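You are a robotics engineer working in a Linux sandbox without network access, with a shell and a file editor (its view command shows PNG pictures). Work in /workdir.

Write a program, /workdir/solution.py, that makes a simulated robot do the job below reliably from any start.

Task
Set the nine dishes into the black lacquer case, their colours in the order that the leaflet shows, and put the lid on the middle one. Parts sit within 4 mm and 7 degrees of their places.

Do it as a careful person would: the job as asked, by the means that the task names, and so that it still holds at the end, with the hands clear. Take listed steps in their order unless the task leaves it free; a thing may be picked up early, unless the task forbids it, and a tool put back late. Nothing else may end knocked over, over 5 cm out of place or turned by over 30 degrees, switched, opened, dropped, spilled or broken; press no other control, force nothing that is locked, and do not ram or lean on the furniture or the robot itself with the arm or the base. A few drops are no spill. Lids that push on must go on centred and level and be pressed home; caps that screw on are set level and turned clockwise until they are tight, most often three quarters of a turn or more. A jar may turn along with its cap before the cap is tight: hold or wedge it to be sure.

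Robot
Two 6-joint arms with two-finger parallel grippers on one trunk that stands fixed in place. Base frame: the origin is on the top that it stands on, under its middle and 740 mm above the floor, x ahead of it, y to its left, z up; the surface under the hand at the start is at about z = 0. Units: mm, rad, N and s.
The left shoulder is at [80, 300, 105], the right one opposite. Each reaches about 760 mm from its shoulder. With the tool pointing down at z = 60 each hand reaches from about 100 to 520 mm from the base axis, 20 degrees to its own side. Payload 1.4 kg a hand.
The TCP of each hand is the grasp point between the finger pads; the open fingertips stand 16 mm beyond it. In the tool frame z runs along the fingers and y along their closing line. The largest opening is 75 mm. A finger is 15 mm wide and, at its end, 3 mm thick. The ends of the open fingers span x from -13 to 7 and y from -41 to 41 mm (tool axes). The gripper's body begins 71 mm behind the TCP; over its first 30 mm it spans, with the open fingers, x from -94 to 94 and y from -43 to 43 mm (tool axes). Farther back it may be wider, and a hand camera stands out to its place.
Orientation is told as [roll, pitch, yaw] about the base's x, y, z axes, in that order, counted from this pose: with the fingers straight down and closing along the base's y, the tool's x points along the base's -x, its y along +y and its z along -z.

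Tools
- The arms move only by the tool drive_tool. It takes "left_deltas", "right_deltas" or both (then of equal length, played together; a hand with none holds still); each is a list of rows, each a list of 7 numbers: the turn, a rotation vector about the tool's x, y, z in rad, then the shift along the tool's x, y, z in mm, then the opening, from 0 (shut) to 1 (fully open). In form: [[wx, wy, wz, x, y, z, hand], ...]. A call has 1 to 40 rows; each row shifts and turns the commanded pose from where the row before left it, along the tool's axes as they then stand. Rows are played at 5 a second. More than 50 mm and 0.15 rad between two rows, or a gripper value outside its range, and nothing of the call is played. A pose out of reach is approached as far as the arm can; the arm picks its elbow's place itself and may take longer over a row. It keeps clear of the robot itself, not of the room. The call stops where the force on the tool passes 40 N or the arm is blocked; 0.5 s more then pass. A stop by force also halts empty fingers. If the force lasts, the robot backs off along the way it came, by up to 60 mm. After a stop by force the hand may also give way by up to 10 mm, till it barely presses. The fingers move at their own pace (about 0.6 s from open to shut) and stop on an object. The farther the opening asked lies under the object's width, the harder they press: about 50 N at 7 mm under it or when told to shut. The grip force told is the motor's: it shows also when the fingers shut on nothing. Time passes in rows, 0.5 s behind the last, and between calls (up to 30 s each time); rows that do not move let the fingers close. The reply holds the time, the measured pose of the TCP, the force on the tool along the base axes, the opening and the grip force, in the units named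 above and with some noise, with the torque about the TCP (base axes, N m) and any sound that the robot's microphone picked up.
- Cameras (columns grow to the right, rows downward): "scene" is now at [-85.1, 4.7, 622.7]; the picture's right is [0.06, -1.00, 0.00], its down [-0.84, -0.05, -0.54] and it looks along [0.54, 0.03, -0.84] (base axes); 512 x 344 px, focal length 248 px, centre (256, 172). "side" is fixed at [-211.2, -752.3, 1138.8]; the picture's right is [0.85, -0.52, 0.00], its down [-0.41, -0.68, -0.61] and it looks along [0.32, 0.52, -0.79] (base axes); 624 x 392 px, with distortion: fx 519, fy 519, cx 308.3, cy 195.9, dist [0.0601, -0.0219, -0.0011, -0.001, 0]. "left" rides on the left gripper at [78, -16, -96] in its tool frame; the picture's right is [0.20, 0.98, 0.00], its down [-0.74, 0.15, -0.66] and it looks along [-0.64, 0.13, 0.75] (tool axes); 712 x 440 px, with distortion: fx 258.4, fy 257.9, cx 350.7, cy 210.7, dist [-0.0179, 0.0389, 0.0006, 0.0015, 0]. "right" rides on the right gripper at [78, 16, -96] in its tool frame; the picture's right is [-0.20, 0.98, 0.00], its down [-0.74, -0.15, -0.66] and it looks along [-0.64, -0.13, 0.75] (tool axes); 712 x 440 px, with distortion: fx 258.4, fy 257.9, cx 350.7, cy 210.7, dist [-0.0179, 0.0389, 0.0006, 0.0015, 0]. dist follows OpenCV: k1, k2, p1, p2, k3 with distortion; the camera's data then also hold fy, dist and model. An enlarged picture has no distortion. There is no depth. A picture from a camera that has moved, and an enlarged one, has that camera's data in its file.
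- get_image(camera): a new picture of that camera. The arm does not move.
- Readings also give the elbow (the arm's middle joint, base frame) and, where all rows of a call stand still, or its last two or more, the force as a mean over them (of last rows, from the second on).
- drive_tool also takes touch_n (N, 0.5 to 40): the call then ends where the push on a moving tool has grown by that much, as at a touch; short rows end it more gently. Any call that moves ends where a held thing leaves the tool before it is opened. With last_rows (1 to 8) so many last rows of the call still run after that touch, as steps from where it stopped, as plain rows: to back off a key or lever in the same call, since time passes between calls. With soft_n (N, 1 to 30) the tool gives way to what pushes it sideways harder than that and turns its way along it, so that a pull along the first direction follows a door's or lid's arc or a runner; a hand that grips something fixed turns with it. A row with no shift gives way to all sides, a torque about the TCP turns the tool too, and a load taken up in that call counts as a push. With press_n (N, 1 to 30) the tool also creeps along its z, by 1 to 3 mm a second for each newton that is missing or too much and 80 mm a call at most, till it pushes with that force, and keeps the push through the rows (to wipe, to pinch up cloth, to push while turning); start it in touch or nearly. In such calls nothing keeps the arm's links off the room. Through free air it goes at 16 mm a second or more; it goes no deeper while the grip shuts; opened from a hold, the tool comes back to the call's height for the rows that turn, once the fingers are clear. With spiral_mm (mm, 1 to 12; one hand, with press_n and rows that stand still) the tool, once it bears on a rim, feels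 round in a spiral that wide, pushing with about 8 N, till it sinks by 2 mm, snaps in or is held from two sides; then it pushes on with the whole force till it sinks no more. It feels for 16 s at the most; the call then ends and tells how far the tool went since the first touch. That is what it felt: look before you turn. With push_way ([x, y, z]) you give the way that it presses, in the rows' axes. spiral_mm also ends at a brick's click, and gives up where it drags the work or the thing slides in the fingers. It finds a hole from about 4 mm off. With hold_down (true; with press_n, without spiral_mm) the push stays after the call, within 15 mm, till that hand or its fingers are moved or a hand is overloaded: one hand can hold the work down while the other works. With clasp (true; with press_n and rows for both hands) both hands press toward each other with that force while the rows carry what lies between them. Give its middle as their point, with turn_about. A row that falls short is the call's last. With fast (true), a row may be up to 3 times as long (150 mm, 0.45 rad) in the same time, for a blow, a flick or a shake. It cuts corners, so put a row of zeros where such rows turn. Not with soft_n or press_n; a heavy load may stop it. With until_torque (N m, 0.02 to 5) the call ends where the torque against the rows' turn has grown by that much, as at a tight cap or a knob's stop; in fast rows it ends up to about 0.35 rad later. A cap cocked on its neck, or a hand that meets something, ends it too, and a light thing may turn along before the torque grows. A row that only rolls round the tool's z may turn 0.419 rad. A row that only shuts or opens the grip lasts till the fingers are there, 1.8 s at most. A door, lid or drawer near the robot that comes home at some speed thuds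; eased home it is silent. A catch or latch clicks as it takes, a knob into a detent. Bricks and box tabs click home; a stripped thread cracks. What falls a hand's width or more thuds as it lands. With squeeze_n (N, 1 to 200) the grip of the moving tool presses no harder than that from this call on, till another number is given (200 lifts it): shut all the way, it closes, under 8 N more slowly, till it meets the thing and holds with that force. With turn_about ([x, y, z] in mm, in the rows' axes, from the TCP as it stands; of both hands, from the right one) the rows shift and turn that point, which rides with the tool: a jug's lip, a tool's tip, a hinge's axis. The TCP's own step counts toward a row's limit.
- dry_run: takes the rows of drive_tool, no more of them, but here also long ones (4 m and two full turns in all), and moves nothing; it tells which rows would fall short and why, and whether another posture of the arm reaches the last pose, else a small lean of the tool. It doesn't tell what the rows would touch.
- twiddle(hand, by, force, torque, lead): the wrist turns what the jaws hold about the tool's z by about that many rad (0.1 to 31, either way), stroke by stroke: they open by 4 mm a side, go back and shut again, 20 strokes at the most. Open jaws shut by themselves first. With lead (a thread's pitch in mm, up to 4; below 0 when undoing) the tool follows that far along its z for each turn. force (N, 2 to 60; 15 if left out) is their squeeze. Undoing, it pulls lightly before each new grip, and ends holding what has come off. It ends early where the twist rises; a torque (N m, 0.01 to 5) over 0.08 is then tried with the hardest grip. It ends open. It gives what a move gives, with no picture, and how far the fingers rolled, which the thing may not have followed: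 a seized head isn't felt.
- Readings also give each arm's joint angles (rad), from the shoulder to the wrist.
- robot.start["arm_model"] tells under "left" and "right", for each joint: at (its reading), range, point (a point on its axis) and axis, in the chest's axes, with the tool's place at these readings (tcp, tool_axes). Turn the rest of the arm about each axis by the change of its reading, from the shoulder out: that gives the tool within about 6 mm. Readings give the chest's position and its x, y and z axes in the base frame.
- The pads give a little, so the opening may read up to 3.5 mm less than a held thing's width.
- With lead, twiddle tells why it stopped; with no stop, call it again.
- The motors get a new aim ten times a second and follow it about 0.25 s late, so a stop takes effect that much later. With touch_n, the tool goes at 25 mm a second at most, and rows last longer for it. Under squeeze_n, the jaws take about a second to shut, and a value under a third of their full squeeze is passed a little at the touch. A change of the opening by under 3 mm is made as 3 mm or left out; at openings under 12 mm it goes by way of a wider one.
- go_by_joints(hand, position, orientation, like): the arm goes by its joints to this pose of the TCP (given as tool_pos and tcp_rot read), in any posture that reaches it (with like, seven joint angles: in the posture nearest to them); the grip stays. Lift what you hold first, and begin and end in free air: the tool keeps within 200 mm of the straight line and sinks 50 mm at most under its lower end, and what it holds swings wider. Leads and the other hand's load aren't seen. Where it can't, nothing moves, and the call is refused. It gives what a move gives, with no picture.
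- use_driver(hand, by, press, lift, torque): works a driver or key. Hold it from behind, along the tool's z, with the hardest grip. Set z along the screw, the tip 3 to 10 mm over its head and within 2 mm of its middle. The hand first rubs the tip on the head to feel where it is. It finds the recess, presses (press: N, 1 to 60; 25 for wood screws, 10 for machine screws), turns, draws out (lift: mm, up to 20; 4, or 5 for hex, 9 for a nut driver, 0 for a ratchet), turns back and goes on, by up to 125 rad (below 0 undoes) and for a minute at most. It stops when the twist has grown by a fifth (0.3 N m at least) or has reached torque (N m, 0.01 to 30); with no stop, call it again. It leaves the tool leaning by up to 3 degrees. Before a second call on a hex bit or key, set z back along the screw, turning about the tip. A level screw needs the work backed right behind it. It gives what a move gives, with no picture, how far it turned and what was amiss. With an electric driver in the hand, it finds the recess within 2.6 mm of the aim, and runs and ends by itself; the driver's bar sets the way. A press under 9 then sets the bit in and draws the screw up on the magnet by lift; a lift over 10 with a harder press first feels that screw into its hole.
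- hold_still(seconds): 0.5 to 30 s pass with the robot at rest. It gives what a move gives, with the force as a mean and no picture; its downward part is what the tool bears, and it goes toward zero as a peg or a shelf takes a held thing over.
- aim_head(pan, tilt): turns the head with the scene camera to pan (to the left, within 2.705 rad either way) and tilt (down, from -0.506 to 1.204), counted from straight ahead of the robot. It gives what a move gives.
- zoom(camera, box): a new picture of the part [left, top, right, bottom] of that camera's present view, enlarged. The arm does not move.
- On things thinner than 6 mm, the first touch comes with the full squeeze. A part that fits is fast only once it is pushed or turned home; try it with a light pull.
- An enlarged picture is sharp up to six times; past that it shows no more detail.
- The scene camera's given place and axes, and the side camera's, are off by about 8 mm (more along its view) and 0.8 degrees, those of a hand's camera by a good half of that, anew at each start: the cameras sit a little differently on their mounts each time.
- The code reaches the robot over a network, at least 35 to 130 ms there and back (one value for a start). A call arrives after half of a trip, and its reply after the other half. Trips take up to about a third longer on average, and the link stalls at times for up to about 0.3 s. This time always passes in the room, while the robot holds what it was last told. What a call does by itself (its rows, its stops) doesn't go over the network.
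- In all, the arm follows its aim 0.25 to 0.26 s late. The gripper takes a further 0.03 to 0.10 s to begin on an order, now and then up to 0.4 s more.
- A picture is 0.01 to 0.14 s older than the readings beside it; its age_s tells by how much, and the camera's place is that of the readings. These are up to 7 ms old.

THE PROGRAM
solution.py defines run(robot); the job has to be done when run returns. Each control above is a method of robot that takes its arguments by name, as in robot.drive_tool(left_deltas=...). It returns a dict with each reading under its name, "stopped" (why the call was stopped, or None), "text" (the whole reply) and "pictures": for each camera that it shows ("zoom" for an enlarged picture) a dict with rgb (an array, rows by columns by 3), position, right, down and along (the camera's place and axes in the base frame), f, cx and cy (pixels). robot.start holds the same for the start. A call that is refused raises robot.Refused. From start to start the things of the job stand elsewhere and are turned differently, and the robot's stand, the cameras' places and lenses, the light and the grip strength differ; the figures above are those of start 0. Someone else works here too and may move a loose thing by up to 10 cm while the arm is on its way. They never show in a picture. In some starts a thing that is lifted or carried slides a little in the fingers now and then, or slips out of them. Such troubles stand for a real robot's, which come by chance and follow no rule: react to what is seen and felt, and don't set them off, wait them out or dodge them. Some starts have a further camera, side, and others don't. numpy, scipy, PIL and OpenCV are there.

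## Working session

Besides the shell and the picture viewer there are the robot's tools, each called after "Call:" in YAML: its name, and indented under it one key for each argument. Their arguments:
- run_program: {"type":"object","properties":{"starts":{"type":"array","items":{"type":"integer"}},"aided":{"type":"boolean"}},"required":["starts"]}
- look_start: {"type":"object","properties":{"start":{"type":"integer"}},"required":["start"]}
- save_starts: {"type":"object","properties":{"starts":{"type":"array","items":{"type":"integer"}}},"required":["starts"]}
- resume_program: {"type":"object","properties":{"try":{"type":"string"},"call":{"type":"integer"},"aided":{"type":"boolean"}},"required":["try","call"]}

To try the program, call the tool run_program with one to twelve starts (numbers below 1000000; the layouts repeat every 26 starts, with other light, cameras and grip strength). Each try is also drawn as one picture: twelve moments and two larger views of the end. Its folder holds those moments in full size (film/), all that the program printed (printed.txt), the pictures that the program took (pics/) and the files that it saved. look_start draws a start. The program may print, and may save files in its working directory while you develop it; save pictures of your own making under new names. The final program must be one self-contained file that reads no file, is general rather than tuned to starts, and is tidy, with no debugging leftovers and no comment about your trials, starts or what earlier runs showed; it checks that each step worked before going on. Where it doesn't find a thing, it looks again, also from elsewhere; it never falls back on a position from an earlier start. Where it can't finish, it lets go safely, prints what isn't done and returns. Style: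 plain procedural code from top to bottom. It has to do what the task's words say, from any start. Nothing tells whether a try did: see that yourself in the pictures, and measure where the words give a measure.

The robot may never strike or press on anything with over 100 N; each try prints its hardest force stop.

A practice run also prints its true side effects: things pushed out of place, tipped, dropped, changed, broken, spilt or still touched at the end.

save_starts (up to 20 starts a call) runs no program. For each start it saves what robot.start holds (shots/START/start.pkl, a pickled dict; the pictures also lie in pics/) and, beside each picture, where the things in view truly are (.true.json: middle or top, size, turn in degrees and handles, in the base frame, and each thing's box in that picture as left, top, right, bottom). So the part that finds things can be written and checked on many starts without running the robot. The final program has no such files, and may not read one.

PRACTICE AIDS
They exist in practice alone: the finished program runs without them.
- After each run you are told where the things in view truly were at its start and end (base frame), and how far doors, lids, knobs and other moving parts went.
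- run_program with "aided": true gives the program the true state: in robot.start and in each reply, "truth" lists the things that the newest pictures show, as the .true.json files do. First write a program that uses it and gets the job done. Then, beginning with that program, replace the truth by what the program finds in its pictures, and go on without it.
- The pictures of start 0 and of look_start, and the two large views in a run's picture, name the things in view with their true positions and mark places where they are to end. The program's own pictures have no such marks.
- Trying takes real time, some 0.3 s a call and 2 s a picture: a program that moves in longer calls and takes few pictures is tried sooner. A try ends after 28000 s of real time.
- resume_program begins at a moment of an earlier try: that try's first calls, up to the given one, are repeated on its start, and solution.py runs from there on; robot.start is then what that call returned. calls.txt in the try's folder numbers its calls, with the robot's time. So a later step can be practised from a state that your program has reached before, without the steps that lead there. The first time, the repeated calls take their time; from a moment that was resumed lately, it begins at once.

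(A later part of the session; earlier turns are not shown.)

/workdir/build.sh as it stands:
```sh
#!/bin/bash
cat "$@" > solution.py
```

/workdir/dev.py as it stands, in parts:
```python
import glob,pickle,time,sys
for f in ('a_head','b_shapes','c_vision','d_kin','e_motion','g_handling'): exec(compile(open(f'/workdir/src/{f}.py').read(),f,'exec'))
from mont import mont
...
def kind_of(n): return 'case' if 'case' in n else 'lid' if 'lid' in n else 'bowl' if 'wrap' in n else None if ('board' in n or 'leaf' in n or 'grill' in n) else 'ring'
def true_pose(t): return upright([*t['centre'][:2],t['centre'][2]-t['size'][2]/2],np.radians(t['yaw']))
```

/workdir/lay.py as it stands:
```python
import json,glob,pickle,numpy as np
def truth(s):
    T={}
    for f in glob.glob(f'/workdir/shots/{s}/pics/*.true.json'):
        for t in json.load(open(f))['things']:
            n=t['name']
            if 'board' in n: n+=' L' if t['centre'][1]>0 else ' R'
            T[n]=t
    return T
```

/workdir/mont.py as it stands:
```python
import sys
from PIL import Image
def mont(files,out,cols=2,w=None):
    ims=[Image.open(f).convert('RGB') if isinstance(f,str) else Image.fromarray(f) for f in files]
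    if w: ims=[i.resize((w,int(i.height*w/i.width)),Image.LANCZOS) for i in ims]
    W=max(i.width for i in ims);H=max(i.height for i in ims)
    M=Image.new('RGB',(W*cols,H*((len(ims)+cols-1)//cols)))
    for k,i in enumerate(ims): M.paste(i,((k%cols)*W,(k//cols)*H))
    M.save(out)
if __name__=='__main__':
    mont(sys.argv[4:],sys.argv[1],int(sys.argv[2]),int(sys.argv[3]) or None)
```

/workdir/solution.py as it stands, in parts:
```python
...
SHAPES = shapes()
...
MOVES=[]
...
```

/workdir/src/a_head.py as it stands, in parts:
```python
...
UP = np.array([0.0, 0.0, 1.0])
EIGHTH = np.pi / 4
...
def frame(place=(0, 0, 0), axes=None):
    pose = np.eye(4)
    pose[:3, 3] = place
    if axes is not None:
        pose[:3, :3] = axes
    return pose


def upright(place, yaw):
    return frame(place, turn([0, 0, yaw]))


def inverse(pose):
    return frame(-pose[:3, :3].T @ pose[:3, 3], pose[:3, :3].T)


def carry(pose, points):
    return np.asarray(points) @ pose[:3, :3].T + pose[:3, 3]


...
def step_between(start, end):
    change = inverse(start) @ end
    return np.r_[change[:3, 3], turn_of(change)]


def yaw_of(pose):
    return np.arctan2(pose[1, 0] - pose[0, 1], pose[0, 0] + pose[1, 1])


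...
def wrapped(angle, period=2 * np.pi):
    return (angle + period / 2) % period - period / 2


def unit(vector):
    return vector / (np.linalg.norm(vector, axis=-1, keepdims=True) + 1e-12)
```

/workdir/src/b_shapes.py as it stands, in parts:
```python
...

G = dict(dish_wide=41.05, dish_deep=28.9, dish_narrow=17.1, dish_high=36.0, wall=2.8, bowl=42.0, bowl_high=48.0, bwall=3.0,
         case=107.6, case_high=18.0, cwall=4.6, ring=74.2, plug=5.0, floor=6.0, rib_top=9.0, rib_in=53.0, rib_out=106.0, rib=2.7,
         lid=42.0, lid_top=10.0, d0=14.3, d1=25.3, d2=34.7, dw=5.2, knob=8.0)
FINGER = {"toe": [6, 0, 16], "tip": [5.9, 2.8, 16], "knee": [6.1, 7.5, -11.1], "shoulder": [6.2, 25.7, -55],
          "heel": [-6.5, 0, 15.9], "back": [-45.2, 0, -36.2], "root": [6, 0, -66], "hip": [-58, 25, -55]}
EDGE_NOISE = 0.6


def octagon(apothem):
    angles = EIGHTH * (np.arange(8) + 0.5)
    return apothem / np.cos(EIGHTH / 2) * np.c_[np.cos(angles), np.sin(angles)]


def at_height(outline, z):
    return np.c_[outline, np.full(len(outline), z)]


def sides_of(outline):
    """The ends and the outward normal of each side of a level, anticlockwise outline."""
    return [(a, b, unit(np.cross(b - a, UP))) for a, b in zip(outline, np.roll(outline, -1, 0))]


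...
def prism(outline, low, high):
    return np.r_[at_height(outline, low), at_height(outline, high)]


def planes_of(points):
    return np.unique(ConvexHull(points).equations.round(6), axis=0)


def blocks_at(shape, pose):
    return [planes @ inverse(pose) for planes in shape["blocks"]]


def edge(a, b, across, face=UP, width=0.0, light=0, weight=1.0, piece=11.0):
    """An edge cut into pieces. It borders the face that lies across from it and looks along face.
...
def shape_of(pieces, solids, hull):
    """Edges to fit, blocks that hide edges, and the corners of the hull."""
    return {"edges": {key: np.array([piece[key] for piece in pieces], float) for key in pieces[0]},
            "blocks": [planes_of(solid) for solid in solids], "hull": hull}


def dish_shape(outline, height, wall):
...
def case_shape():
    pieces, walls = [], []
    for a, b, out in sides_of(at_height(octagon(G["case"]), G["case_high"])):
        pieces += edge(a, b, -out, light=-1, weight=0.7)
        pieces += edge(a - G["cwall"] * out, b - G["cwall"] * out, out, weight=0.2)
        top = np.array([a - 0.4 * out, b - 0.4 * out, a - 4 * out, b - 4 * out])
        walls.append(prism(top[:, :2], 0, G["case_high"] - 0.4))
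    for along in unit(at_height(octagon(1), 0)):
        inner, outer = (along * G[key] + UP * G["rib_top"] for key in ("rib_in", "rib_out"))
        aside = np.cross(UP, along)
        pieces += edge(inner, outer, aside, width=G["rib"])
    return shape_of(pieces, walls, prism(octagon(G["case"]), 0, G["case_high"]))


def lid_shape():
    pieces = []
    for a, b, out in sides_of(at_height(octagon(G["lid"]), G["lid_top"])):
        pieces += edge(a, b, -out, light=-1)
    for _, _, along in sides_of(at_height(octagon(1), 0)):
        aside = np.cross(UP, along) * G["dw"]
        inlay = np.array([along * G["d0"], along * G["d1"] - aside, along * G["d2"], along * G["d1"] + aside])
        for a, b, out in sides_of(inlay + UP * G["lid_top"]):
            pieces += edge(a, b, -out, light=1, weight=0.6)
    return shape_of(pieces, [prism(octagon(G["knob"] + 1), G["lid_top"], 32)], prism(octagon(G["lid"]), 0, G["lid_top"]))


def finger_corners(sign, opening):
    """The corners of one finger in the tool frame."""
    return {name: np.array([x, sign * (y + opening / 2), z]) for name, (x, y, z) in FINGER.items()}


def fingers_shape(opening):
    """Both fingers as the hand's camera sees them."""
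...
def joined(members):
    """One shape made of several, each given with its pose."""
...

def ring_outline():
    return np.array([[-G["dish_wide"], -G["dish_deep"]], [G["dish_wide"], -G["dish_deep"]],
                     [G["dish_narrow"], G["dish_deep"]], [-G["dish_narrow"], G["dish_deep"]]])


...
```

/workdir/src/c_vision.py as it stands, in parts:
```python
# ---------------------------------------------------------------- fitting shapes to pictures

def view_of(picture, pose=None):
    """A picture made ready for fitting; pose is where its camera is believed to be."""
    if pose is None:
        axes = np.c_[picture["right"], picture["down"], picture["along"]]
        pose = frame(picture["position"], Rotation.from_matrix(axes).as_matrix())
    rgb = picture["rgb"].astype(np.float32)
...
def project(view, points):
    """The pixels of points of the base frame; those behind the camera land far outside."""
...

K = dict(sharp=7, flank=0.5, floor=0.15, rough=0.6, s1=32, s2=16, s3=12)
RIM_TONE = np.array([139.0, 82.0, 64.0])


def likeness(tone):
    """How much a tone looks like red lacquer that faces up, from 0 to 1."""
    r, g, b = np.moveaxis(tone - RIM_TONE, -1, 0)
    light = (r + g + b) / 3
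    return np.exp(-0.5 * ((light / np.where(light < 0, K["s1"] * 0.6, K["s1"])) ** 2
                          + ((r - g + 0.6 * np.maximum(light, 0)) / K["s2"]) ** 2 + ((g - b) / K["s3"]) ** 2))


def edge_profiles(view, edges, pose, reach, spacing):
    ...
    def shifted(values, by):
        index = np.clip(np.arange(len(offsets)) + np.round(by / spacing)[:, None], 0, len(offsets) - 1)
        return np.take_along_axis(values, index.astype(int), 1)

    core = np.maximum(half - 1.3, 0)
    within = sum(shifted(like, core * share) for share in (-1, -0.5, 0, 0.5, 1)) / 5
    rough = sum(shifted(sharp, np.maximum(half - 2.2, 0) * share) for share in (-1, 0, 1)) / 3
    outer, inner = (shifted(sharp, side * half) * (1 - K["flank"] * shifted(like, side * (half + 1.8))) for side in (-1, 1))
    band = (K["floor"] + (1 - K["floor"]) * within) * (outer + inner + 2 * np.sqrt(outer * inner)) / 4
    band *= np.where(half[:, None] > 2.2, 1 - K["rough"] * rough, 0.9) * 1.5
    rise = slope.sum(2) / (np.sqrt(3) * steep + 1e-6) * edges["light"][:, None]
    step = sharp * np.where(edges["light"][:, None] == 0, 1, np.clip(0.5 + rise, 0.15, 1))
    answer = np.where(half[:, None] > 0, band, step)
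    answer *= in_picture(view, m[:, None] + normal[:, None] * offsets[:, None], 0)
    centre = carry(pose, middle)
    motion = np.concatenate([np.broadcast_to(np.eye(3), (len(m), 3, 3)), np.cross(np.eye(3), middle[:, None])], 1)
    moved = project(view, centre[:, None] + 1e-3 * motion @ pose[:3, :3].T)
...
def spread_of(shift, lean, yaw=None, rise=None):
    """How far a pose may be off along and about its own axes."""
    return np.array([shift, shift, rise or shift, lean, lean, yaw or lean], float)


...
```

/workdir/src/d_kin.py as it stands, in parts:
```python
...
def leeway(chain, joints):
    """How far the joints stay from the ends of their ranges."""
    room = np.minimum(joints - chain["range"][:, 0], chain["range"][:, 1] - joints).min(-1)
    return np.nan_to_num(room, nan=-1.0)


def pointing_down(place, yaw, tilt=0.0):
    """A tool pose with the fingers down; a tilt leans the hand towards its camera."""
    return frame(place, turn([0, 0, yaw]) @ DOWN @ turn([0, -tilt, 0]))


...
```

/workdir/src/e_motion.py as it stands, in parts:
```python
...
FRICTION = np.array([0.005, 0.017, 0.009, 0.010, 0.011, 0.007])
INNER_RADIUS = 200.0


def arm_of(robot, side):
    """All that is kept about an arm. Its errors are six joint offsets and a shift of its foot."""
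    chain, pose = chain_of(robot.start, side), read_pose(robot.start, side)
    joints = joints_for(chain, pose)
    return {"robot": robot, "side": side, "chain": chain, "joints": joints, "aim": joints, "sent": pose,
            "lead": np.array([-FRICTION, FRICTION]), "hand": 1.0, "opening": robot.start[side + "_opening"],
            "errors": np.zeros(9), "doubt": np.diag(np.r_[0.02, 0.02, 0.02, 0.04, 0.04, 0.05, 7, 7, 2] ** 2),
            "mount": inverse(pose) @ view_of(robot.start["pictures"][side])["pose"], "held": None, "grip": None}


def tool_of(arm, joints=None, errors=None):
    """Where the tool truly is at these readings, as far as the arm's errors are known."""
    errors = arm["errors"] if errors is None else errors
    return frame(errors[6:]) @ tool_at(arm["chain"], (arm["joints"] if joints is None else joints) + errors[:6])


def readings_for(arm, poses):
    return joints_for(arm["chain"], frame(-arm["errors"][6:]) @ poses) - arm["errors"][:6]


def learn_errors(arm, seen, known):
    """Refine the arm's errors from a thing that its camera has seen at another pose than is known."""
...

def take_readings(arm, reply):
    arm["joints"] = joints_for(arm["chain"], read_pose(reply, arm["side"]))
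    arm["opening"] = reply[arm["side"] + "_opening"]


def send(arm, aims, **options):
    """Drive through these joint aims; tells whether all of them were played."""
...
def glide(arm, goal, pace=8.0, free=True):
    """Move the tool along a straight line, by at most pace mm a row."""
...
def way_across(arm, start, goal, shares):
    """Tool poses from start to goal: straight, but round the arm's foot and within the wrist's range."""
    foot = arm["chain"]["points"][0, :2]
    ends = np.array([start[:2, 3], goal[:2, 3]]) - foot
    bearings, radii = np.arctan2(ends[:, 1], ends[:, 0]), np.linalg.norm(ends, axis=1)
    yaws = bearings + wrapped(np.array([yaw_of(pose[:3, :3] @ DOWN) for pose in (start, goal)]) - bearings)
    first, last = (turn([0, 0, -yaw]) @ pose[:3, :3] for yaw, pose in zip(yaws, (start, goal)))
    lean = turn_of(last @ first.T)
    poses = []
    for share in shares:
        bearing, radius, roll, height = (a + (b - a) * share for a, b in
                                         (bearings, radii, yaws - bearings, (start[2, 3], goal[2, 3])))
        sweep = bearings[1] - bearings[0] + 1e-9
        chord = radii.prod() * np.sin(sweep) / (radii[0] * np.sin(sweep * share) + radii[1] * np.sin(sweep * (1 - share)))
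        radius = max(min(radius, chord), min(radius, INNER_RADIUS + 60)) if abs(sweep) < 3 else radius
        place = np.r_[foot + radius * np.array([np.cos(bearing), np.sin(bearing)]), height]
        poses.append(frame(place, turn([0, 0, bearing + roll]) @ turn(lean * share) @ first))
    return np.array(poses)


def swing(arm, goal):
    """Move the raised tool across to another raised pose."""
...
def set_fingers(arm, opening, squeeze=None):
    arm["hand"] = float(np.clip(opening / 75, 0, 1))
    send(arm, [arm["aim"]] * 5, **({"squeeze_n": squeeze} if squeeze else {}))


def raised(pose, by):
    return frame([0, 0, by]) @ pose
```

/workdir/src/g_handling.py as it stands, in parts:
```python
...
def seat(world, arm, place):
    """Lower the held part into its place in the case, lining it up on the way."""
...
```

```bash
cd /workdir; cp -r src src_old1
python3 - <<'E'
import re
s=open('src/b_shapes.py').read()
a=s.index('G = dict(');b=s.index('FINGER =')
s=s[:a]+'''DISH_OUTLINE = np.array([[-41.05, -28.9], [41.05, -28.9], [17.1, 28.9], [-17.1, 28.9]])
DISH_HEIGHT, DISH_WALL = 36.0, 2.8
BOWL_RADIUS, BOWL_HEIGHT, BOWL_WALL = 42.0, 48.0, 3.0
CASE_RADIUS, CASE_HEIGHT, CASE_WALL, CASE_FLOOR = 107.6, 18.0, 4.6, 6.0
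RIB_ENDS, RIB_HEIGHT, RIB_WIDTH = (53.0, 106.0), 9.0, 2.7
RING_RADIUS = 74.2
LID_PLUG, LID_TOP, LID_HEIGHT, KNOB_RADIUS = 5.0, 10.0, 32.0, 8.0
INLAY = np.array([[14.3, 0], [25.3, -5.2], [34.7, 0], [25.3, 5.2]])
'''+s[b:]
for k,v in dict(case='CASE_RADIUS',case_high='CASE_HEIGHT',cwall='CASE_WALL',rib_top='RIB_HEIGHT',rib='RIB_WIDTH',lid='BOWL_RADIUS',lid_top='LID_TOP',knob='KNOB_RADIUS').items():
    s=s.replace(f'G["{k}"]',v)
s=s.replace('''(along * G[key] + UP * RIB_HEIGHT for key in ("rib_in", "rib_out"))''','(along * radius + UP * RIB_HEIGHT for radius in RIB_ENDS)')
s=s.replace('''        aside = np.cross(UP, along)
        pieces += edge(inner, outer, aside, width=RIB_WIDTH)''','''        pieces += edge(inner, outer, np.cross(UP, along), width=RIB_WIDTH)''')
a=s.index('    for _, _, along in sides_of(at_height(octagon(1), 0)):');b=s.index('def finger_corners')
s=s[:a]+'''    for index in range(8):
        for a, b, out in sides_of(carry(upright([0, 0, 0], index * EIGHTH), at_height(INLAY, LID_TOP))):
            pieces += edge(a, b, -out, light=1, weight=0.6)
    knob = prism(octagon(KNOB_RADIUS + 1), LID_TOP, LID_HEIGHT)
    return shape_of(pieces, [knob], prism(octagon(BOWL_RADIUS), 0, LID_TOP))


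'''+s[b:]
s=s[:s.index('def ring_outline')]+'''SHAPES = {"ring": dish_shape(DISH_OUTLINE, DISH_HEIGHT, DISH_WALL), "case": case_shape(),
          "bowl": dish_shape(octagon(BOWL_RADIUS), BOWL_HEIGHT, BOWL_WALL), "lid": lid_shape()}


'''
s=s.replace('EDGE_NOISE = 0.6\n','')
open('src/b_shapes.py','w').write(s)
s=open('src/c_vision.py').read()
s=s.replace('''K = dict(sharp=7, flank=0.5, floor=0.15, rough=0.6, s1=32, s2=16, s3=12)
RIM_TONE = np.array([139.0, 82.0, 64.0])


''','')
s=s.replace('pictures\n\ndef view_of','pictures\n\nRIM_TONE = np.array([139.0, 82.0, 64.0])\nEDGE_NOISE = 0.6\n\n\ndef view_of')
s=s.replace('K["s1"] * 0.6','19').replace('(1 - K["floor"])','0.85')
for k,v in dict(sharp=7, flank=0.5, floor=0.15, rough=0.6, s1=32, s2=16, s3=12).items(): s=s.replace(f'K["{k}"]',str(v))
open('src/c_vision.py','w').write(s)
E
cat > src/g_plan.py <<'E'
# ---------------------------------------------------------------- choosing an arm and a grip

TILTS = np.repeat([0.0, 0.15, 0.3, 0.45], 2)
TIP_HEIGHTS = {"ring": 17.0, "bowl": 39.5, "lid": 14.0}
CARRY_HEIGHT = 72.0


def grip_on(kind, yaw, tilt):
    """The tool's pose in a part's frame: across a ring dish's ends, on the bowl's wall or on the lid's knob."""
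    tool = pointing_down([0, 0, 0], yaw, tilt)
    tips = UP * (TIP_HEIGHTS[kind] + 6 * np.sin(tilt))
    if kind == "bowl":
        tips[1] += BOWL_RADIUS - BOWL_WALL / 2
    else:
        tips += unit(tool[:3, 0] * [1, 1, 0]) * (3.5 - 10 * np.tan(tilt))
    return frame(tips - 16 * tool[:3, 2]) @ tool


def grips_on(kind):
    return np.array([grip_on(kind, np.pi * index, tilt) for index, tilt in enumerate(TILTS)])


def place_of(index):
    """Where a part belongs in the case: the ring from the near side round to the right, the bowl, the lid."""
    if index < 8:
        return upright([0, 0, CASE_FLOOR], index * EIGHTH) @ frame([0, -RING_RADIUS, 0])
    return frame([0, 0, CASE_FLOOR + (BOWL_HEIGHT - LID_PLUG) * (index == 9)])


def twins(kind, pose):
    """All the poses in which a thing looks and fits the same."""
    return np.array([pose @ upright([0, 0, 0], index * EIGHTH) for index in range(1 if kind == "ring" else 8)])


def comfort(arm, kind, poses):
    """For each pose of a part and each grip, how well the arm can take or set it there; under 0 if it cannot."""
    low = poses[:, None] @ grips_on(kind)
    high = low.copy()
    high[..., 2, 3] += np.maximum(CARRY_HEIGHT - poses[:, None, 2, 3], 30)
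    tools = np.array([low, high])
    room = np.minimum(leeway(arm["chain"], readings_for(arm, tools)) - 0.07, (clearance(arm, tools) - 12) / 150).min(0)
    return np.where(room > 0, np.minimum(room, 0.2) + 0.01 * room + 0.2 * (0.5 - TILTS), -1)


def best_move(world, part, starts, goals):
    """The best arm and grip to carry a part from one of its start poses to one of the goals, or None."""
    best = None
    for arm in world["arms"]:
        here, there = comfort(arm, part["kind"], starts), comfort(arm, part["kind"], goals)
        for index, worth in enumerate(np.minimum(here.max(0), there.max(0))):
            merit = worth - 0.1 * part["failed"].count((arm["side"], index))
            if worth > 0 and (best is None or merit > best["merit"]):
                best = {"merit": merit, "arm": arm, "index": index, "grip": grips_on(part["kind"])[index],
                        "start": starts[here[:, index].argmax()], "goal": goals[there[:, index].argmax()]}
    return best


def relay_move(world, part, goals, spots):
    """A move to a free spot from which the part can be taken anew and brought to its goal, or None."""
    kind = part["kind"]
    onward = [comfort(arm, kind, goals).max(0) for arm in world["arms"]]
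    for spot in spots:
        poses = np.array([upright(spot, yaw) for yaw in np.arange(16) * EIGHTH / 2])
        worth = np.max([np.minimum(comfort(arm, kind, poses), later).max(1) for arm, later in zip(world["arms"], onward)], 0)
        if worth.max() > 0.15:
            move = best_move(world, part, twins(kind, part["pose"]), poses[worth > 0.15])
            if move is not None:
                return move
    return None


E
python3 - <<'E'
s=open('/workdir/src/e_motion.py').read()
s=s.replace('''INNER_RADIUS = 200.0
''','''INNER_RADIUS = 260.0
HAND_CORNERS = np.array([[x, y, z] for x in (-94, -47, 0, 47, 94) for y in (-43, 43) for z in (-71, -101)]
                        + [[105, y, z] for y in (-40, 40) for z in (-85, -125)]
                        + [[x, y, -200] for x in (-50, 80) for y in (-45, 45)], float)
''').replace('INNER_RADIUS + 60','INNER_RADIUS')
s=s.replace('''"held": None, "grip": None}''','''"held": None, "grip": None,
            "obstacles": []}''')
s=s.replace('''def take_readings(''','''def clearance(arm, tools):
    """How far the hand keeps from the tall things round it, at each of these tool poses."""
    corners = HAND_CORNERS @ np.swapaxes(tools[..., :3, :3], -1, -2) + tools[..., None, :3, 3]
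    gaps = [(corners @ planes[:, :3].T + planes[:, 3]).max(-1).min(-1) for planes in arm["obstacles"]]
    return np.min(gaps + [np.full(tools.shape[:-2], 100.0)], 0)


def take_readings(''')
open('/workdir/src/e_motion.py','w').write(s)
E
sed -i "s/'e_motion','g_handling'/'e_motion','g_plan'/" dev.py
cat > t12.py <<'E'
from dev import *
from lay import truth
NAMES=['carrot dish','cucumber dish','egg yolk dish','beef dish','egg white dish','pepper dish','mushroom dish','radish dish','wheat wrap dish','inlaid lid']
class R: pass
for s in range(26):
    T=truth(s);r=R();r.start=pickle.load(open(f'shots/{s}/start.pkl','rb'))
    arms=[arm_of(r,x) for x in('left','right')]
    lf=true_pose(T['nine dishes leaflet'])
    tent=planes_of(carry(lf,np.array([[x,y,z] for x in(-210,210) for y,z in((-96,0),(96,0),(0,265))])))
    post=planes_of(np.r_[at_height(octagon(45)+[30,0],0),at_height(octagon(45)+[0,0],400)])
    for a,sg in zip(arms,(1,-1)):
        a['errors'][5]=-.06
        a['obstacles']=[tent,post,planes_of(prism(octagon(55)+[60,-300*sg],0,300))]
    world=dict(arms=arms);case=true_pose(T['lacquer case']);out=[]
    for i,n in enumerate(NAMES):
        if n not in T: continue
        k=kind_of(n);part=dict(kind=k,pose=true_pose(T[n]),failed=[])
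        m=best_move(world,part,twins(k,part['pose']),twins(k,case@place_of(i)))
        if m is None:
            c=max(comfort(a,k,twins(k,part['pose'])).max() for a in arms);d=max(comfort(a,k,twins(k,case@place_of(i))).max() for a in arms)
            out.append('R' if min(c,d)>0 else f'NONE{c:.1f},{d:.1f}');continue
        a=m['arm'];sg=1 if a['side']=='left' else -1
        park=pointing_down([60+330*np.cos(1.3),sg*(300+330*np.sin(1.3)),130],sg*1.3,.3)
        A=raised(m['start']@m['grip'],64);B=raised(m['goal']@m['grip'],66 if i<9 else 30);cl=[];lw=[]
        for p,q in((park,A),(A,B),(B,park)):
            w=way_across(a,p,q,np.linspace(0,1,21));cl.append(clearance(a,w).min());lw.append(leeway(a['chain'],readings_for(a,w)).min())
        out.append(f"{a['side'][0]}{m['index']//2}"+(f"(c{np.round(cl).tolist()})" if min(cl)<20 else '')+(f"(l{np.round(lw,2).tolist()})" if min(lw)<0.02 else ''))
    print(s,' '.join(out))
E
time python3 t12.py
```

```text
0 r1 l1 l2 r1 R l1 r3 l0 l2 r1
1 r0 l2 l3 r1 r0 l1 r2 l0 l2 r1
2 r1 l1 R r2 r3 l1 r3 l1 l2 r2
3 r1 l1 l0 r1 r1 l0 r3 l0 l1 r1
4 r1 l2 R r1 R l2 r2 l0 l2 r1
5 r1 l1 l2 r1 R l1 R l1 l2 r2
6 r1 l0 l1 r1 r2 l0 R l0 l1 r2
7 r1 l1 R R r3 l1 R l0 l2 r2
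8 R l1 l2 r1 r1 l1 r3 l0 l1 r1
9 R l2 l3 r2 r3 l2 r3 l1 l2 r2
10 r1 l1 l2 r1 r2 l1 R l0 l2 r2
11 r1 l1 l3 r2 r3 l1 r3 l0 l2 r2
12 r0 l1 l2 r2 r3 l1 r3 l0 l1 r2
13 R l1 R r1 r2 l1 r3 l0 l2 r1
14 r1 l1 l2 r1 r3 l1 R l1 l2 r2
15 r0 r2 R r0 r1 l1 r2 l0 l2 r0Traceback (most recent call last):
  File "/workdir/t12.py", line 8, in <module>
    lf=true_pose(T['nine dishes leaflet'])
                 ~^^^^^^^^^^^^^^^^^^^^^^^
KeyError: 'nine dishes leaflet'

real	0m4.670s
user	0m4.627s
sys	0m0.162s
```

```bash
cd /workdir; sed -i "s/^for s in range(26):/for s in range(17,26):/" t12.py; python3 t12.py; python3 mont.py m1.png 3 640 shots/{16,15,11,23,5,21}/pics/000_scene.png
```

```text
17 r1 l0 R r2 r3 l1 R l1 l1 r2
18 R l1 l2 r2 r3 l1 R l1 l1 r2
19 r1 l1 R r2 R l1 r3 l1 l2 r2
20 r0 l2 R r1 r2 l1 r2 l1 l2 r1
21 R l1 R r2 R R R l0 l1 r2
22 r1 l2 R r1 R R r3 l0 l2 r2
23 r1 l1 l2 r1 r2 l1 r3 l0 l2 r1
24 R l1 R r1 r2 l1 r3 l1 l2 r2
25 r1 l1 l2 r1 r2 l1 R l1 l2 r2
```

View /workdir/m1.png

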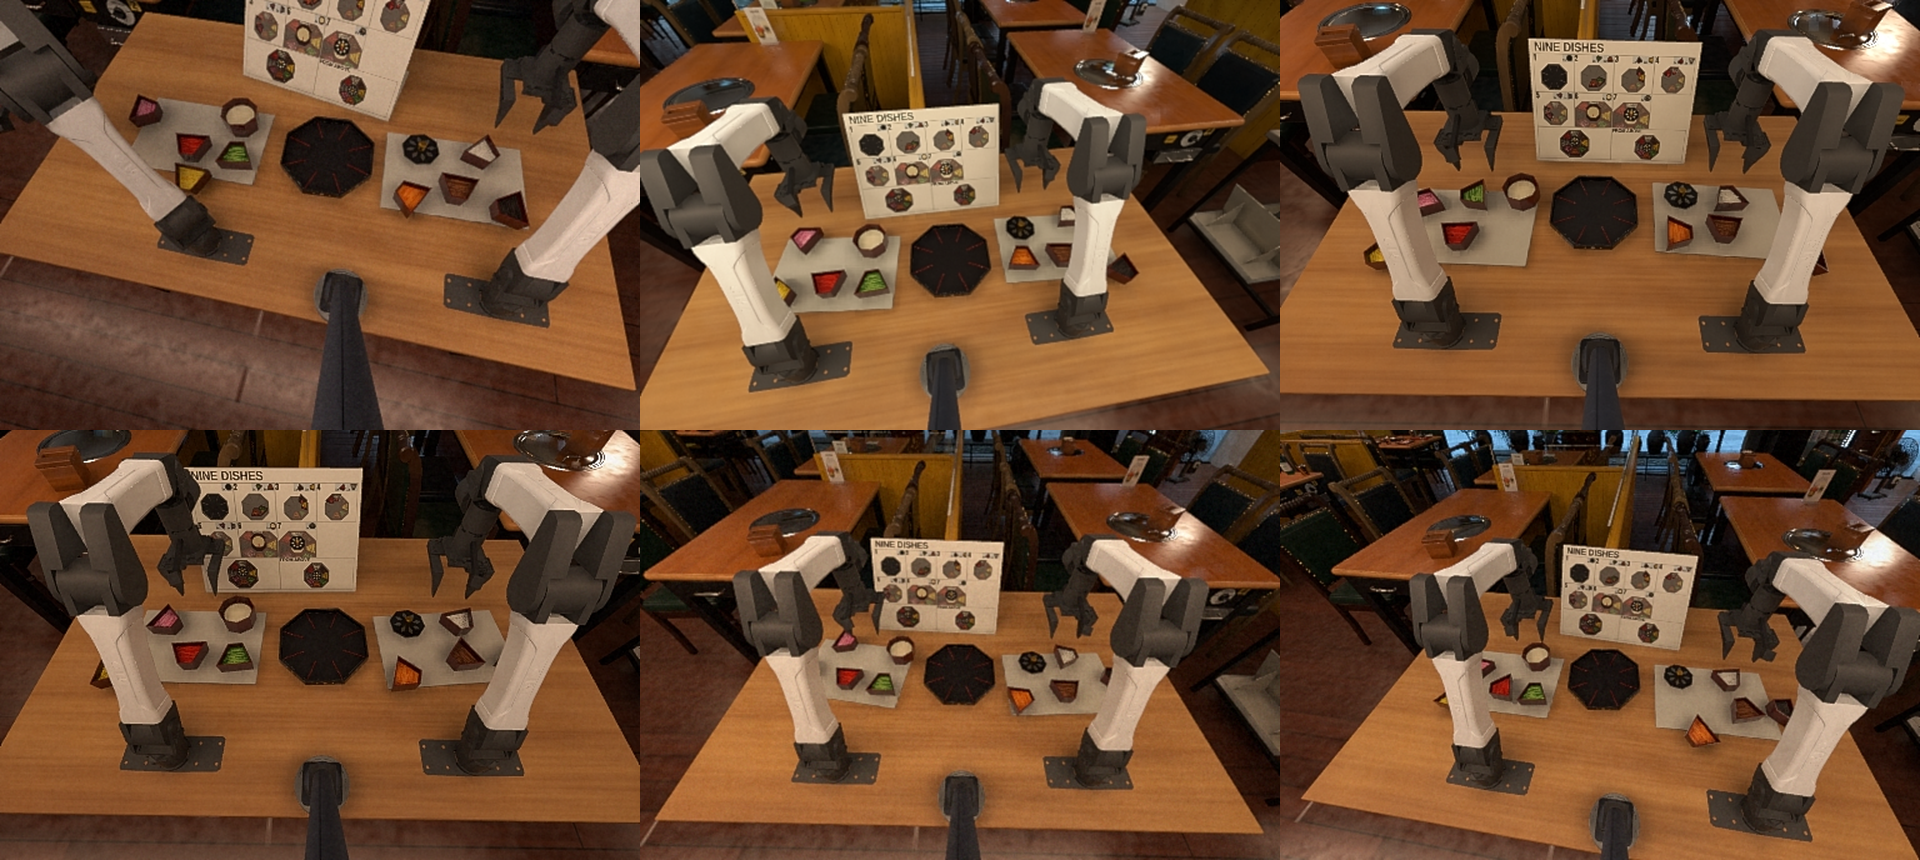

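```bash
cd /workdir; rm src/g_handling.py; cat > src/h_handling.py <<'E'
# ---------------------------------------------------------------- looking with a hand's camera

SURE = 0.6


def calibrate_camera(arm):
    """Find how the hand's camera truly sits from where the fingers show in its picture."""
    picture = arm["robot"].get_image(camera=arm["side"])["pictures"][arm["side"]]
    view = view_of(picture, arm["mount"])
    pose, quality, _ = locate(view, fingers_shape(arm["opening"]), np.eye(4), spread_of(4.5, 0.007))
    if quality > 0.7:
        arm["mount"] = inverse(pose) @ arm["mount"]
    return quality > 0.7


def hand_view(arm):
    picture = arm["robot"].get_image(camera=arm["side"])["pictures"][arm["side"]]
    tool = tool_of(arm)
    view = view_of(picture, tool @ arm["mount"])
    view["blocks"] = [planes_of(carry(tool, solid)) for solid in fingers_shape(arm["opening"])["solids"]]
    return view


def behind(view, shape, pose):
    """The view with one more thing that may hide others."""
    return view | {"blocks": view["blocks"] + blocks_at(shape, pose)}


def sight(view, shape, prior, spreads):
    """A thing's pose in a view, sought ever wider round the prior; None where it does not show."""
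    for spread in spreads:
        pose, quality, _ = locate(view, shape, prior, spread)
        if quality > SURE:
            return pose
    return None


def filled_case(world):
    """The case with all that sits in it, as one shape."""
    return joined([(SHAPES["case"], np.eye(4))] + [(SHAPES[part["kind"]], part["seat"])
                                                   for part in world["parts"] if part["seat"] is not None])


def look_at_held(arm, view, just_taken=False):
    """Measure anew how the part lies in the fingers if it has slid; tells whether it is still there."""
    kind, tool = arm["held"]["kind"], tool_of(arm)
    if abs(arm["opening"] - WIDTHS[kind]) > min(4, 0.6 * WIDTHS[kind]):
        return False
    before = tool @ inverse(arm["grip"])
    fits = [locate(view, SHAPES[kind], before, np.array(spread)) for spread in
            ([0.1, 0.1, 0.1, 0.002, 0.002, 0.002], [1.5, 0.7, 1.5, 0.03, 0.03, 0.015], [6, 1, 6, 0.04, 0.15, 0.04])]
    merits = np.array([fit[1] for fit in fits]) - [just_taken, 0.05, 0.1]
    pose, quality, _ = fits[merits.argmax()]
    if merits.argmax() > 0:
        arm["grip"] = inverse(pose) @ tool
    return quality > 0.35


def look_into_case(world, arm, case, spreads):
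    """The case's pose as the hand's camera sees it past the held part; None if either is missing."""
    view = hand_view(arm)
    held = behind(view, SHAPES[arm["held"]["kind"]], tool_of(arm) @ inverse(arm["grip"]))
    case = sight(held, filled_case(world), case, spreads)
    if case is None or not look_at_held(arm, behind(view, filled_case(world), case)):
        return None
    return case


# ---------------------------------------------------------------- taking and placing

WIDTHS = {"ring": 56.5, "bowl": 2.7, "lid": 16.0}
OPENINGS = {"ring": 75.0, "bowl": 20.0, "lid": 45.0}
HOVER = {"ring": 29.0, "bowl": 19.0, "lid": 28.0}
SQUEEZE = 45


def carried(pose):
    """A part's pose, raised to where it passes over the others."""
    return raised(pose, max(CARRY_HEIGHT - pose[2, 3], 28))


def corner_miss(kind, pose, goal):
    """How far the corners of a part's foot stand sideways from where they should."""
    foot = SHAPES[kind]["hull"] * [1, 1, 0]
    return np.linalg.norm((carry(pose, foot) - carry(goal, foot))[:, :2], axis=1).max()


def take(world, arm, part, pose, grip):
    """Grip a part and lift it; tells whether the hand holds it."""
    kind, shape = part["kind"], SHAPES[part["kind"]]
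    arm["hand"] = OPENINGS[kind] / 75
    if not swing(arm, raised(carried(pose), -10) @ grip):
        return False
    others, nearby = filled_case(world), inverse(pose) @ world["case"]
    seen = sight(behind(hand_view(arm), others, pose @ nearby), shape, pose, [spread_of(8, 0.06), spread_of(16, 0.12)])
    if seen is None:
        return False
    pose = learn_errors(arm, seen, pose)
    for above, limit in ((HOVER[kind], 3.0), (0, 2.0)):
        for _ in range(3):
            glide(arm, pose @ frame([0, 0, above]) @ grip)
            pose = sight(behind(hand_view(arm), others, pose @ nearby), shape, pose, [spread_of(3, 0.03), spread_of(8, 0.1)])
            if pose is None:
                return False
            miss = np.linalg.norm(step_between(pose @ frame([0, 0, above]) @ grip, tool_of(arm))[:3])
            if miss < limit:
                break
        if miss > 2.5 * limit:
            return False
    set_fingers(arm, 0, SQUEEZE)
    arm["held"], arm["grip"] = part, inverse(pose) @ tool_of(arm)
    glide(arm, carried(pose) @ arm["grip"], 12.0)
    return look_at_held(arm, hand_view(arm), True)


def let_go(arm):
    """Ease off, open the fingers and draw the hand up; gives the pose at which the part was left."""
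    kind, pose = arm["held"]["kind"], tool_of(arm) @ inverse(arm["grip"])
    send(arm, [arm["joints"] + arm["lead"].mean(0)] * 2)
    set_fingers(arm, WIDTHS[kind] + 13)
    arm["held"] = None
    glide(arm, raised(tool_of(arm), HOVER[kind] + 8))
    return pose


def set_down(arm, pose):
    """Stand the held part on a free spot; gives its pose there, or None."""
    if not swing(arm, carried(pose) @ arm["grip"]) or not look_at_held(arm, hand_view(arm)):
        return None
    glide(arm, raised(pose, 16) @ arm["grip"])
    for depth in (4, 10, 16):
        glide(arm, raised(pose, -depth) @ arm["grip"], 4.0, False)
        if (tool_of(arm) @ inverse(arm["grip"]))[2, 3] > pose[2, 3] - depth + 6:
            break
    return let_go(arm)


def way_in(world, part):
    """The offsets from its place at which a part is lined up on its way down, and how closely.

    A ring dish passes its neighbours' rims further out, where the gap is wider, and the case's wall further in.
    """
    if part["kind"] == "lid":
        return [((0, 0, 13), 1.2)]
    if part["kind"] == "bowl":
        return [((0, 0, 45), 1.6), ((0, 0, 24), 2.5), ((0, 0, 6), 1.5)]
    before, after = (world["parts"][(part["index"] + step) % 8]["seat"] is not None for step in (-1, 1))
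    aside = int(before) - int(after)
    return [((2.5 * aside, -4, 46), 3.0), ((2.5 * aside, -3, 27), 3.5), ((aside, 2.2, 19), 2.0), ((0, 1.2, 6), 2.5)]


def way_home(kind):
    """The offsets through which a part is pressed lightly and rocked, so that it finds its seat."""
    if kind == "ring":
        return [(0, -2, 5), (0, -2, 0)] + [(aside, -2, -4) for aside in (0, 4, -4, 2.5, -1.5, 0)]
    if kind == "lid":
        round_way = [(radius * np.cos(angle), radius * np.sin(angle), -3)
                     for radius, angle in zip(np.r_[1, 2, 3, 3.5, 3.5, 3.5, 3.5, 3.5, 3, 2, 1], np.arange(11) * 1.2)]
        return [(0, 0, 7), (0, 0, 2)] + round_way + [(0, 0, -6)]
    return [(0, 0, 2), (0, 0, -2), (0, 0, -5)]


def set_in(world, arm, place):
    """Lower the held part into its place in the case; gives the pose in the case at which it was left, or None."""
    part, kind = arm["held"], arm["held"]["kind"]
    if not swing(arm, carried(world["case"] @ place) @ arm["grip"]):
        return None
    case = look_into_case(world, arm, world["case"], [spread_of(6, 0.03), spread_of(14, 0.07)])
    if case is None:
        return None
    case = learn_errors(arm, case, world["case"])
    stages, stage = way_in(world, part), 0
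    for _ in range(20):
        offset, limit = stages[stage]
        glide(arm, case @ place @ frame(offset) @ arm["grip"], 5.0)
        case = look_into_case(world, arm, case, [spread_of(1.5, 0.012), spread_of(5, 0.03)])
        if case is None:
            return None
        now, goal = inverse(case) @ tool_of(arm) @ inverse(arm["grip"]), place @ frame(offset)
        note("stage", part["name"], offset[2], step_between(goal, now), corner_miss(kind, now, goal))
        if now[2, 3] - goal[2, 3] > 6:
            stage = max(stage - 1, 0)
        elif corner_miss(kind, now, goal) < limit:
            stage += 1
        if stage == len(stages):
            break
    else:
        return None
    poses = np.array([case @ place @ frame(offset) @ arm["grip"] for offset in way_home(kind)])
    follow(arm, readings_for(arm, poses).repeat(2, 0), False)
    seen = look_into_case(world, arm, case, [spread_of(2, 0.015), spread_of(5, 0.03)])
    case = case if seen is None else seen
    now = inverse(case) @ tool_of(arm) @ inverse(arm["grip"])
    note("stage", part["name"], 0, step_between(place, now), corner_miss(kind, now, place))
    pose = let_go(arm)
    view = hand_view(arm)
    case = sight(behind(view, SHAPES[kind], pose), filled_case(world), case, [spread_of(2, 0.015), spread_of(5, 0.03)])
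    if case is None:
        return now
    pose = sight(behind(view, filled_case(world), case), SHAPES[kind], case @ now, [spread_of(2, 0.03), spread_of(5, 0.1)])
    return now if pose is None else inverse(case) @ pose


def park(arm, bearing=1.3):
    """Raise the hand, swing it aside and bring its command into step with the aim that is kept here."""
    sign = 1 if arm["side"] == "left" else -1
    tool = tool_of(arm)
    low = carry(tool @ inverse(arm["grip"]), [0, 0, 0])[2] if arm["held"] else tool[2, 3] - 16
    if low < CARRY_HEIGHT - 8:
        glide(arm, raised(tool, CARRY_HEIGHT - low))
    place = arm["chain"]["points"][0] * [1, 1, 0] + [330 * np.cos(bearing), 330 * sign * np.sin(bearing), 130]
    swing(arm, pointing_down(place, sign * bearing, 0.3))


E
cat > devlog.py <<'E'
import pickle,time
LOG=[];NOTES=[];MOVES=[];STATE={'truth':None}
def tp(t): return upright([*t['centre'][:2],t['centre'][2]-t['size'][2]/2],np.radians(t['yaw']))
def true_rel(name):
    t={x['name']:x for x in STATE['truth'] or []}
    if name not in t or 'lacquer case' not in t: return ''
    i=NAMES.index(name);s=step_between(tp(t['lacquer case'])@place_of(i),tp(t[name]))
    return f"T {s[:3].round(1)} tilt {t[name]['tilt']} yaw {np.degrees(wrapped(s[5],EIGHTH)):.0f}"
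def note(*a):
    NOTES.append(a)
    if a[0] in('stage','left'): print(a[0],a[1][:6],a[2],np.round(a[3][:3],1),np.degrees(a[3][3:]).round(1),round(a[4],1),true_rel(a[1]))
    else: print(*a)
_locate=locate
def locate(view,shape,prior,spread):
    r=_locate(view,shape,prior,spread)
    LOG.append(dict(pic=view.get('pic'),pose=view['pose'],blocks=view['blocks'],shape=next((k for k,s in SHAPES.items() if s is shape),shape),prior=prior,spread=spread,r=r,note=len(NOTES),truth=STATE['truth']))
    return r
_view_of=view_of
def view_of(picture,pose=None):
    return _view_of(picture,pose)|{'pic':picture}
_follow=follow
def follow(arm,path,free=True):
    q0=arm['joints'];r=_follow(arm,path,free)
    MOVES.append(dict(side=arm['side'],q0=q0,path=path,q=arm['joints'],aim=arm['aim'],free=free,ok=r,held=bool(arm['held']),lead=arm['lead'].copy(),note=len(NOTES),opening=arm['opening']))
    if not r: print('STOPPED',arm['side'],tool_of(arm)[:3,3].round())
    return r
class Spy:
    def __init__(s,r): s.r=r;s.start=r.start;s.Refused=r.Refused;STATE['truth']=r.start.get('truth')
    def __getattr__(s,n):
        def f(**k):
            x=getattr(s.r,n)(**k)
            if x.get('pictures') and 'truth' in x: STATE['truth']=x['truth']
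            return x
        return f
def dump(**kw): pickle.dump(dict(log=LOG,notes=NOTES,moves=MOVES,**kw),open('log.pkl','wb'))
NAMES=['carrot dish','cucumber dish','egg yolk dish','beef dish','egg white dish','pepper dish','mushroom dish','radish dish','wheat wrap dish','inlaid lid']
E
cat > exp6.py <<'E'
def run(robot):
    robot=Spy(robot);t={x['name']:x for x in robot.start['truth']}
    arms=[arm_of(robot,s) for s in('left','right')]
    world=dict(arms=arms,case=tp(t['lacquer case']),parts=[dict(name=n,index=i,kind='ring' if i<8 else 'bowl' if i==8 else 'lid',seat=None,failed=[]) for i,n in enumerate(NAMES)])
    try:
        for a in arms: calibrate_camera(a);park(a)
        for _ in range(24):
            part=next((p for p in world['parts'] if p['seat'] is None),None)
            if part is None: break
            t.update({x['name']:x for x in robot.get_image(camera='scene')['truth']})
            if part['name'] not in t: print('unseen');break
            world['case']=tp(t['lacquer case']);part['pose']=tp(t[part['name']]);k=part['kind'];i=part['index']
            place=place_of(i) if i<9 else world['parts'][8]['seat']@frame([0,0,BOWL_HEIGHT-LID_PLUG])
            goals=twins(k,world['case']@place)
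            m=best_move(world,part,twins(k,part['pose']),goals);relay=m is None
            if relay:
                sp=[np.array([x,y,0.]) for x in range(120,260,20) for y in range(-200,201,20)]
                sp=[s for s in sp if all(np.linalg.norm(s[:2]-u['centre'][:2])>(175 if 'case' in n else 115) for n,u in t.items() if n in NAMES or 'case' in n) and np.linalg.norm(s[:2]-[30,0])>150 and np.linalg.norm(abs(s[:2])-[60,300])>190]
                sp.sort(key=lambda s:np.linalg.norm(s-part['pose'][:3,3]))
                m=relay_move(world,part,goals,sp)
            if m is None: print(part['name'],'no plan');break
            a=m['arm'];print(part['name'],a['side'],m['index'],round(m['merit'],2),'relay' if relay else '')
            if not take(world,a,part,m['start'],m['grip']):
                print('TAKE FAILED',a['opening'])
                if a['held']: break
            elif relay: print('set down',set_down(a,m['goal'])[:3,3].round(),m['goal'][:3,3])
            else:
                s=step_between(m['grip'],a['grip']);print(' opening',a['opening'],'grip off',s[:3].round(1),np.degrees(s[3:]).round(1))
                place=inverse(world['case'])@m['goal'];now=set_in(world,a,place)
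                if now is None: print('SEAT FAILED');break
                note('left',part['name'],0,step_between(place,now),corner_miss(k,now,place))
                part['seat']=place if i<8 else upright([*now[:2,3],place[2,3]],yaw_of(now))
            park(a)
            p=robot.get_image(camera='scene')['pictures']['scene'];v=view_of(p);u=project(v,world['case'][:3,3])
            z=robot.zoom(camera='scene',box=[u[0]-66,u[1]-48,u[0]+66,u[1]+40]);NOTES.append(('zoom',z['pictures']['zoom'],STATE['truth']))
        for n in NAMES: print(n,true_rel(n))
    finally: dump(truth=t)
E
sed -i "s/'e_motion','g_plan'/'e_motion','g_plan','h_handling'/" dev.py
./build.sh src/{a_head,b_shapes,c_vision,d_kin,e_motion,g_plan,h_handling}.py devlog.py exp6.py; python3 -c "import solution"
```

```text
(no output)
```

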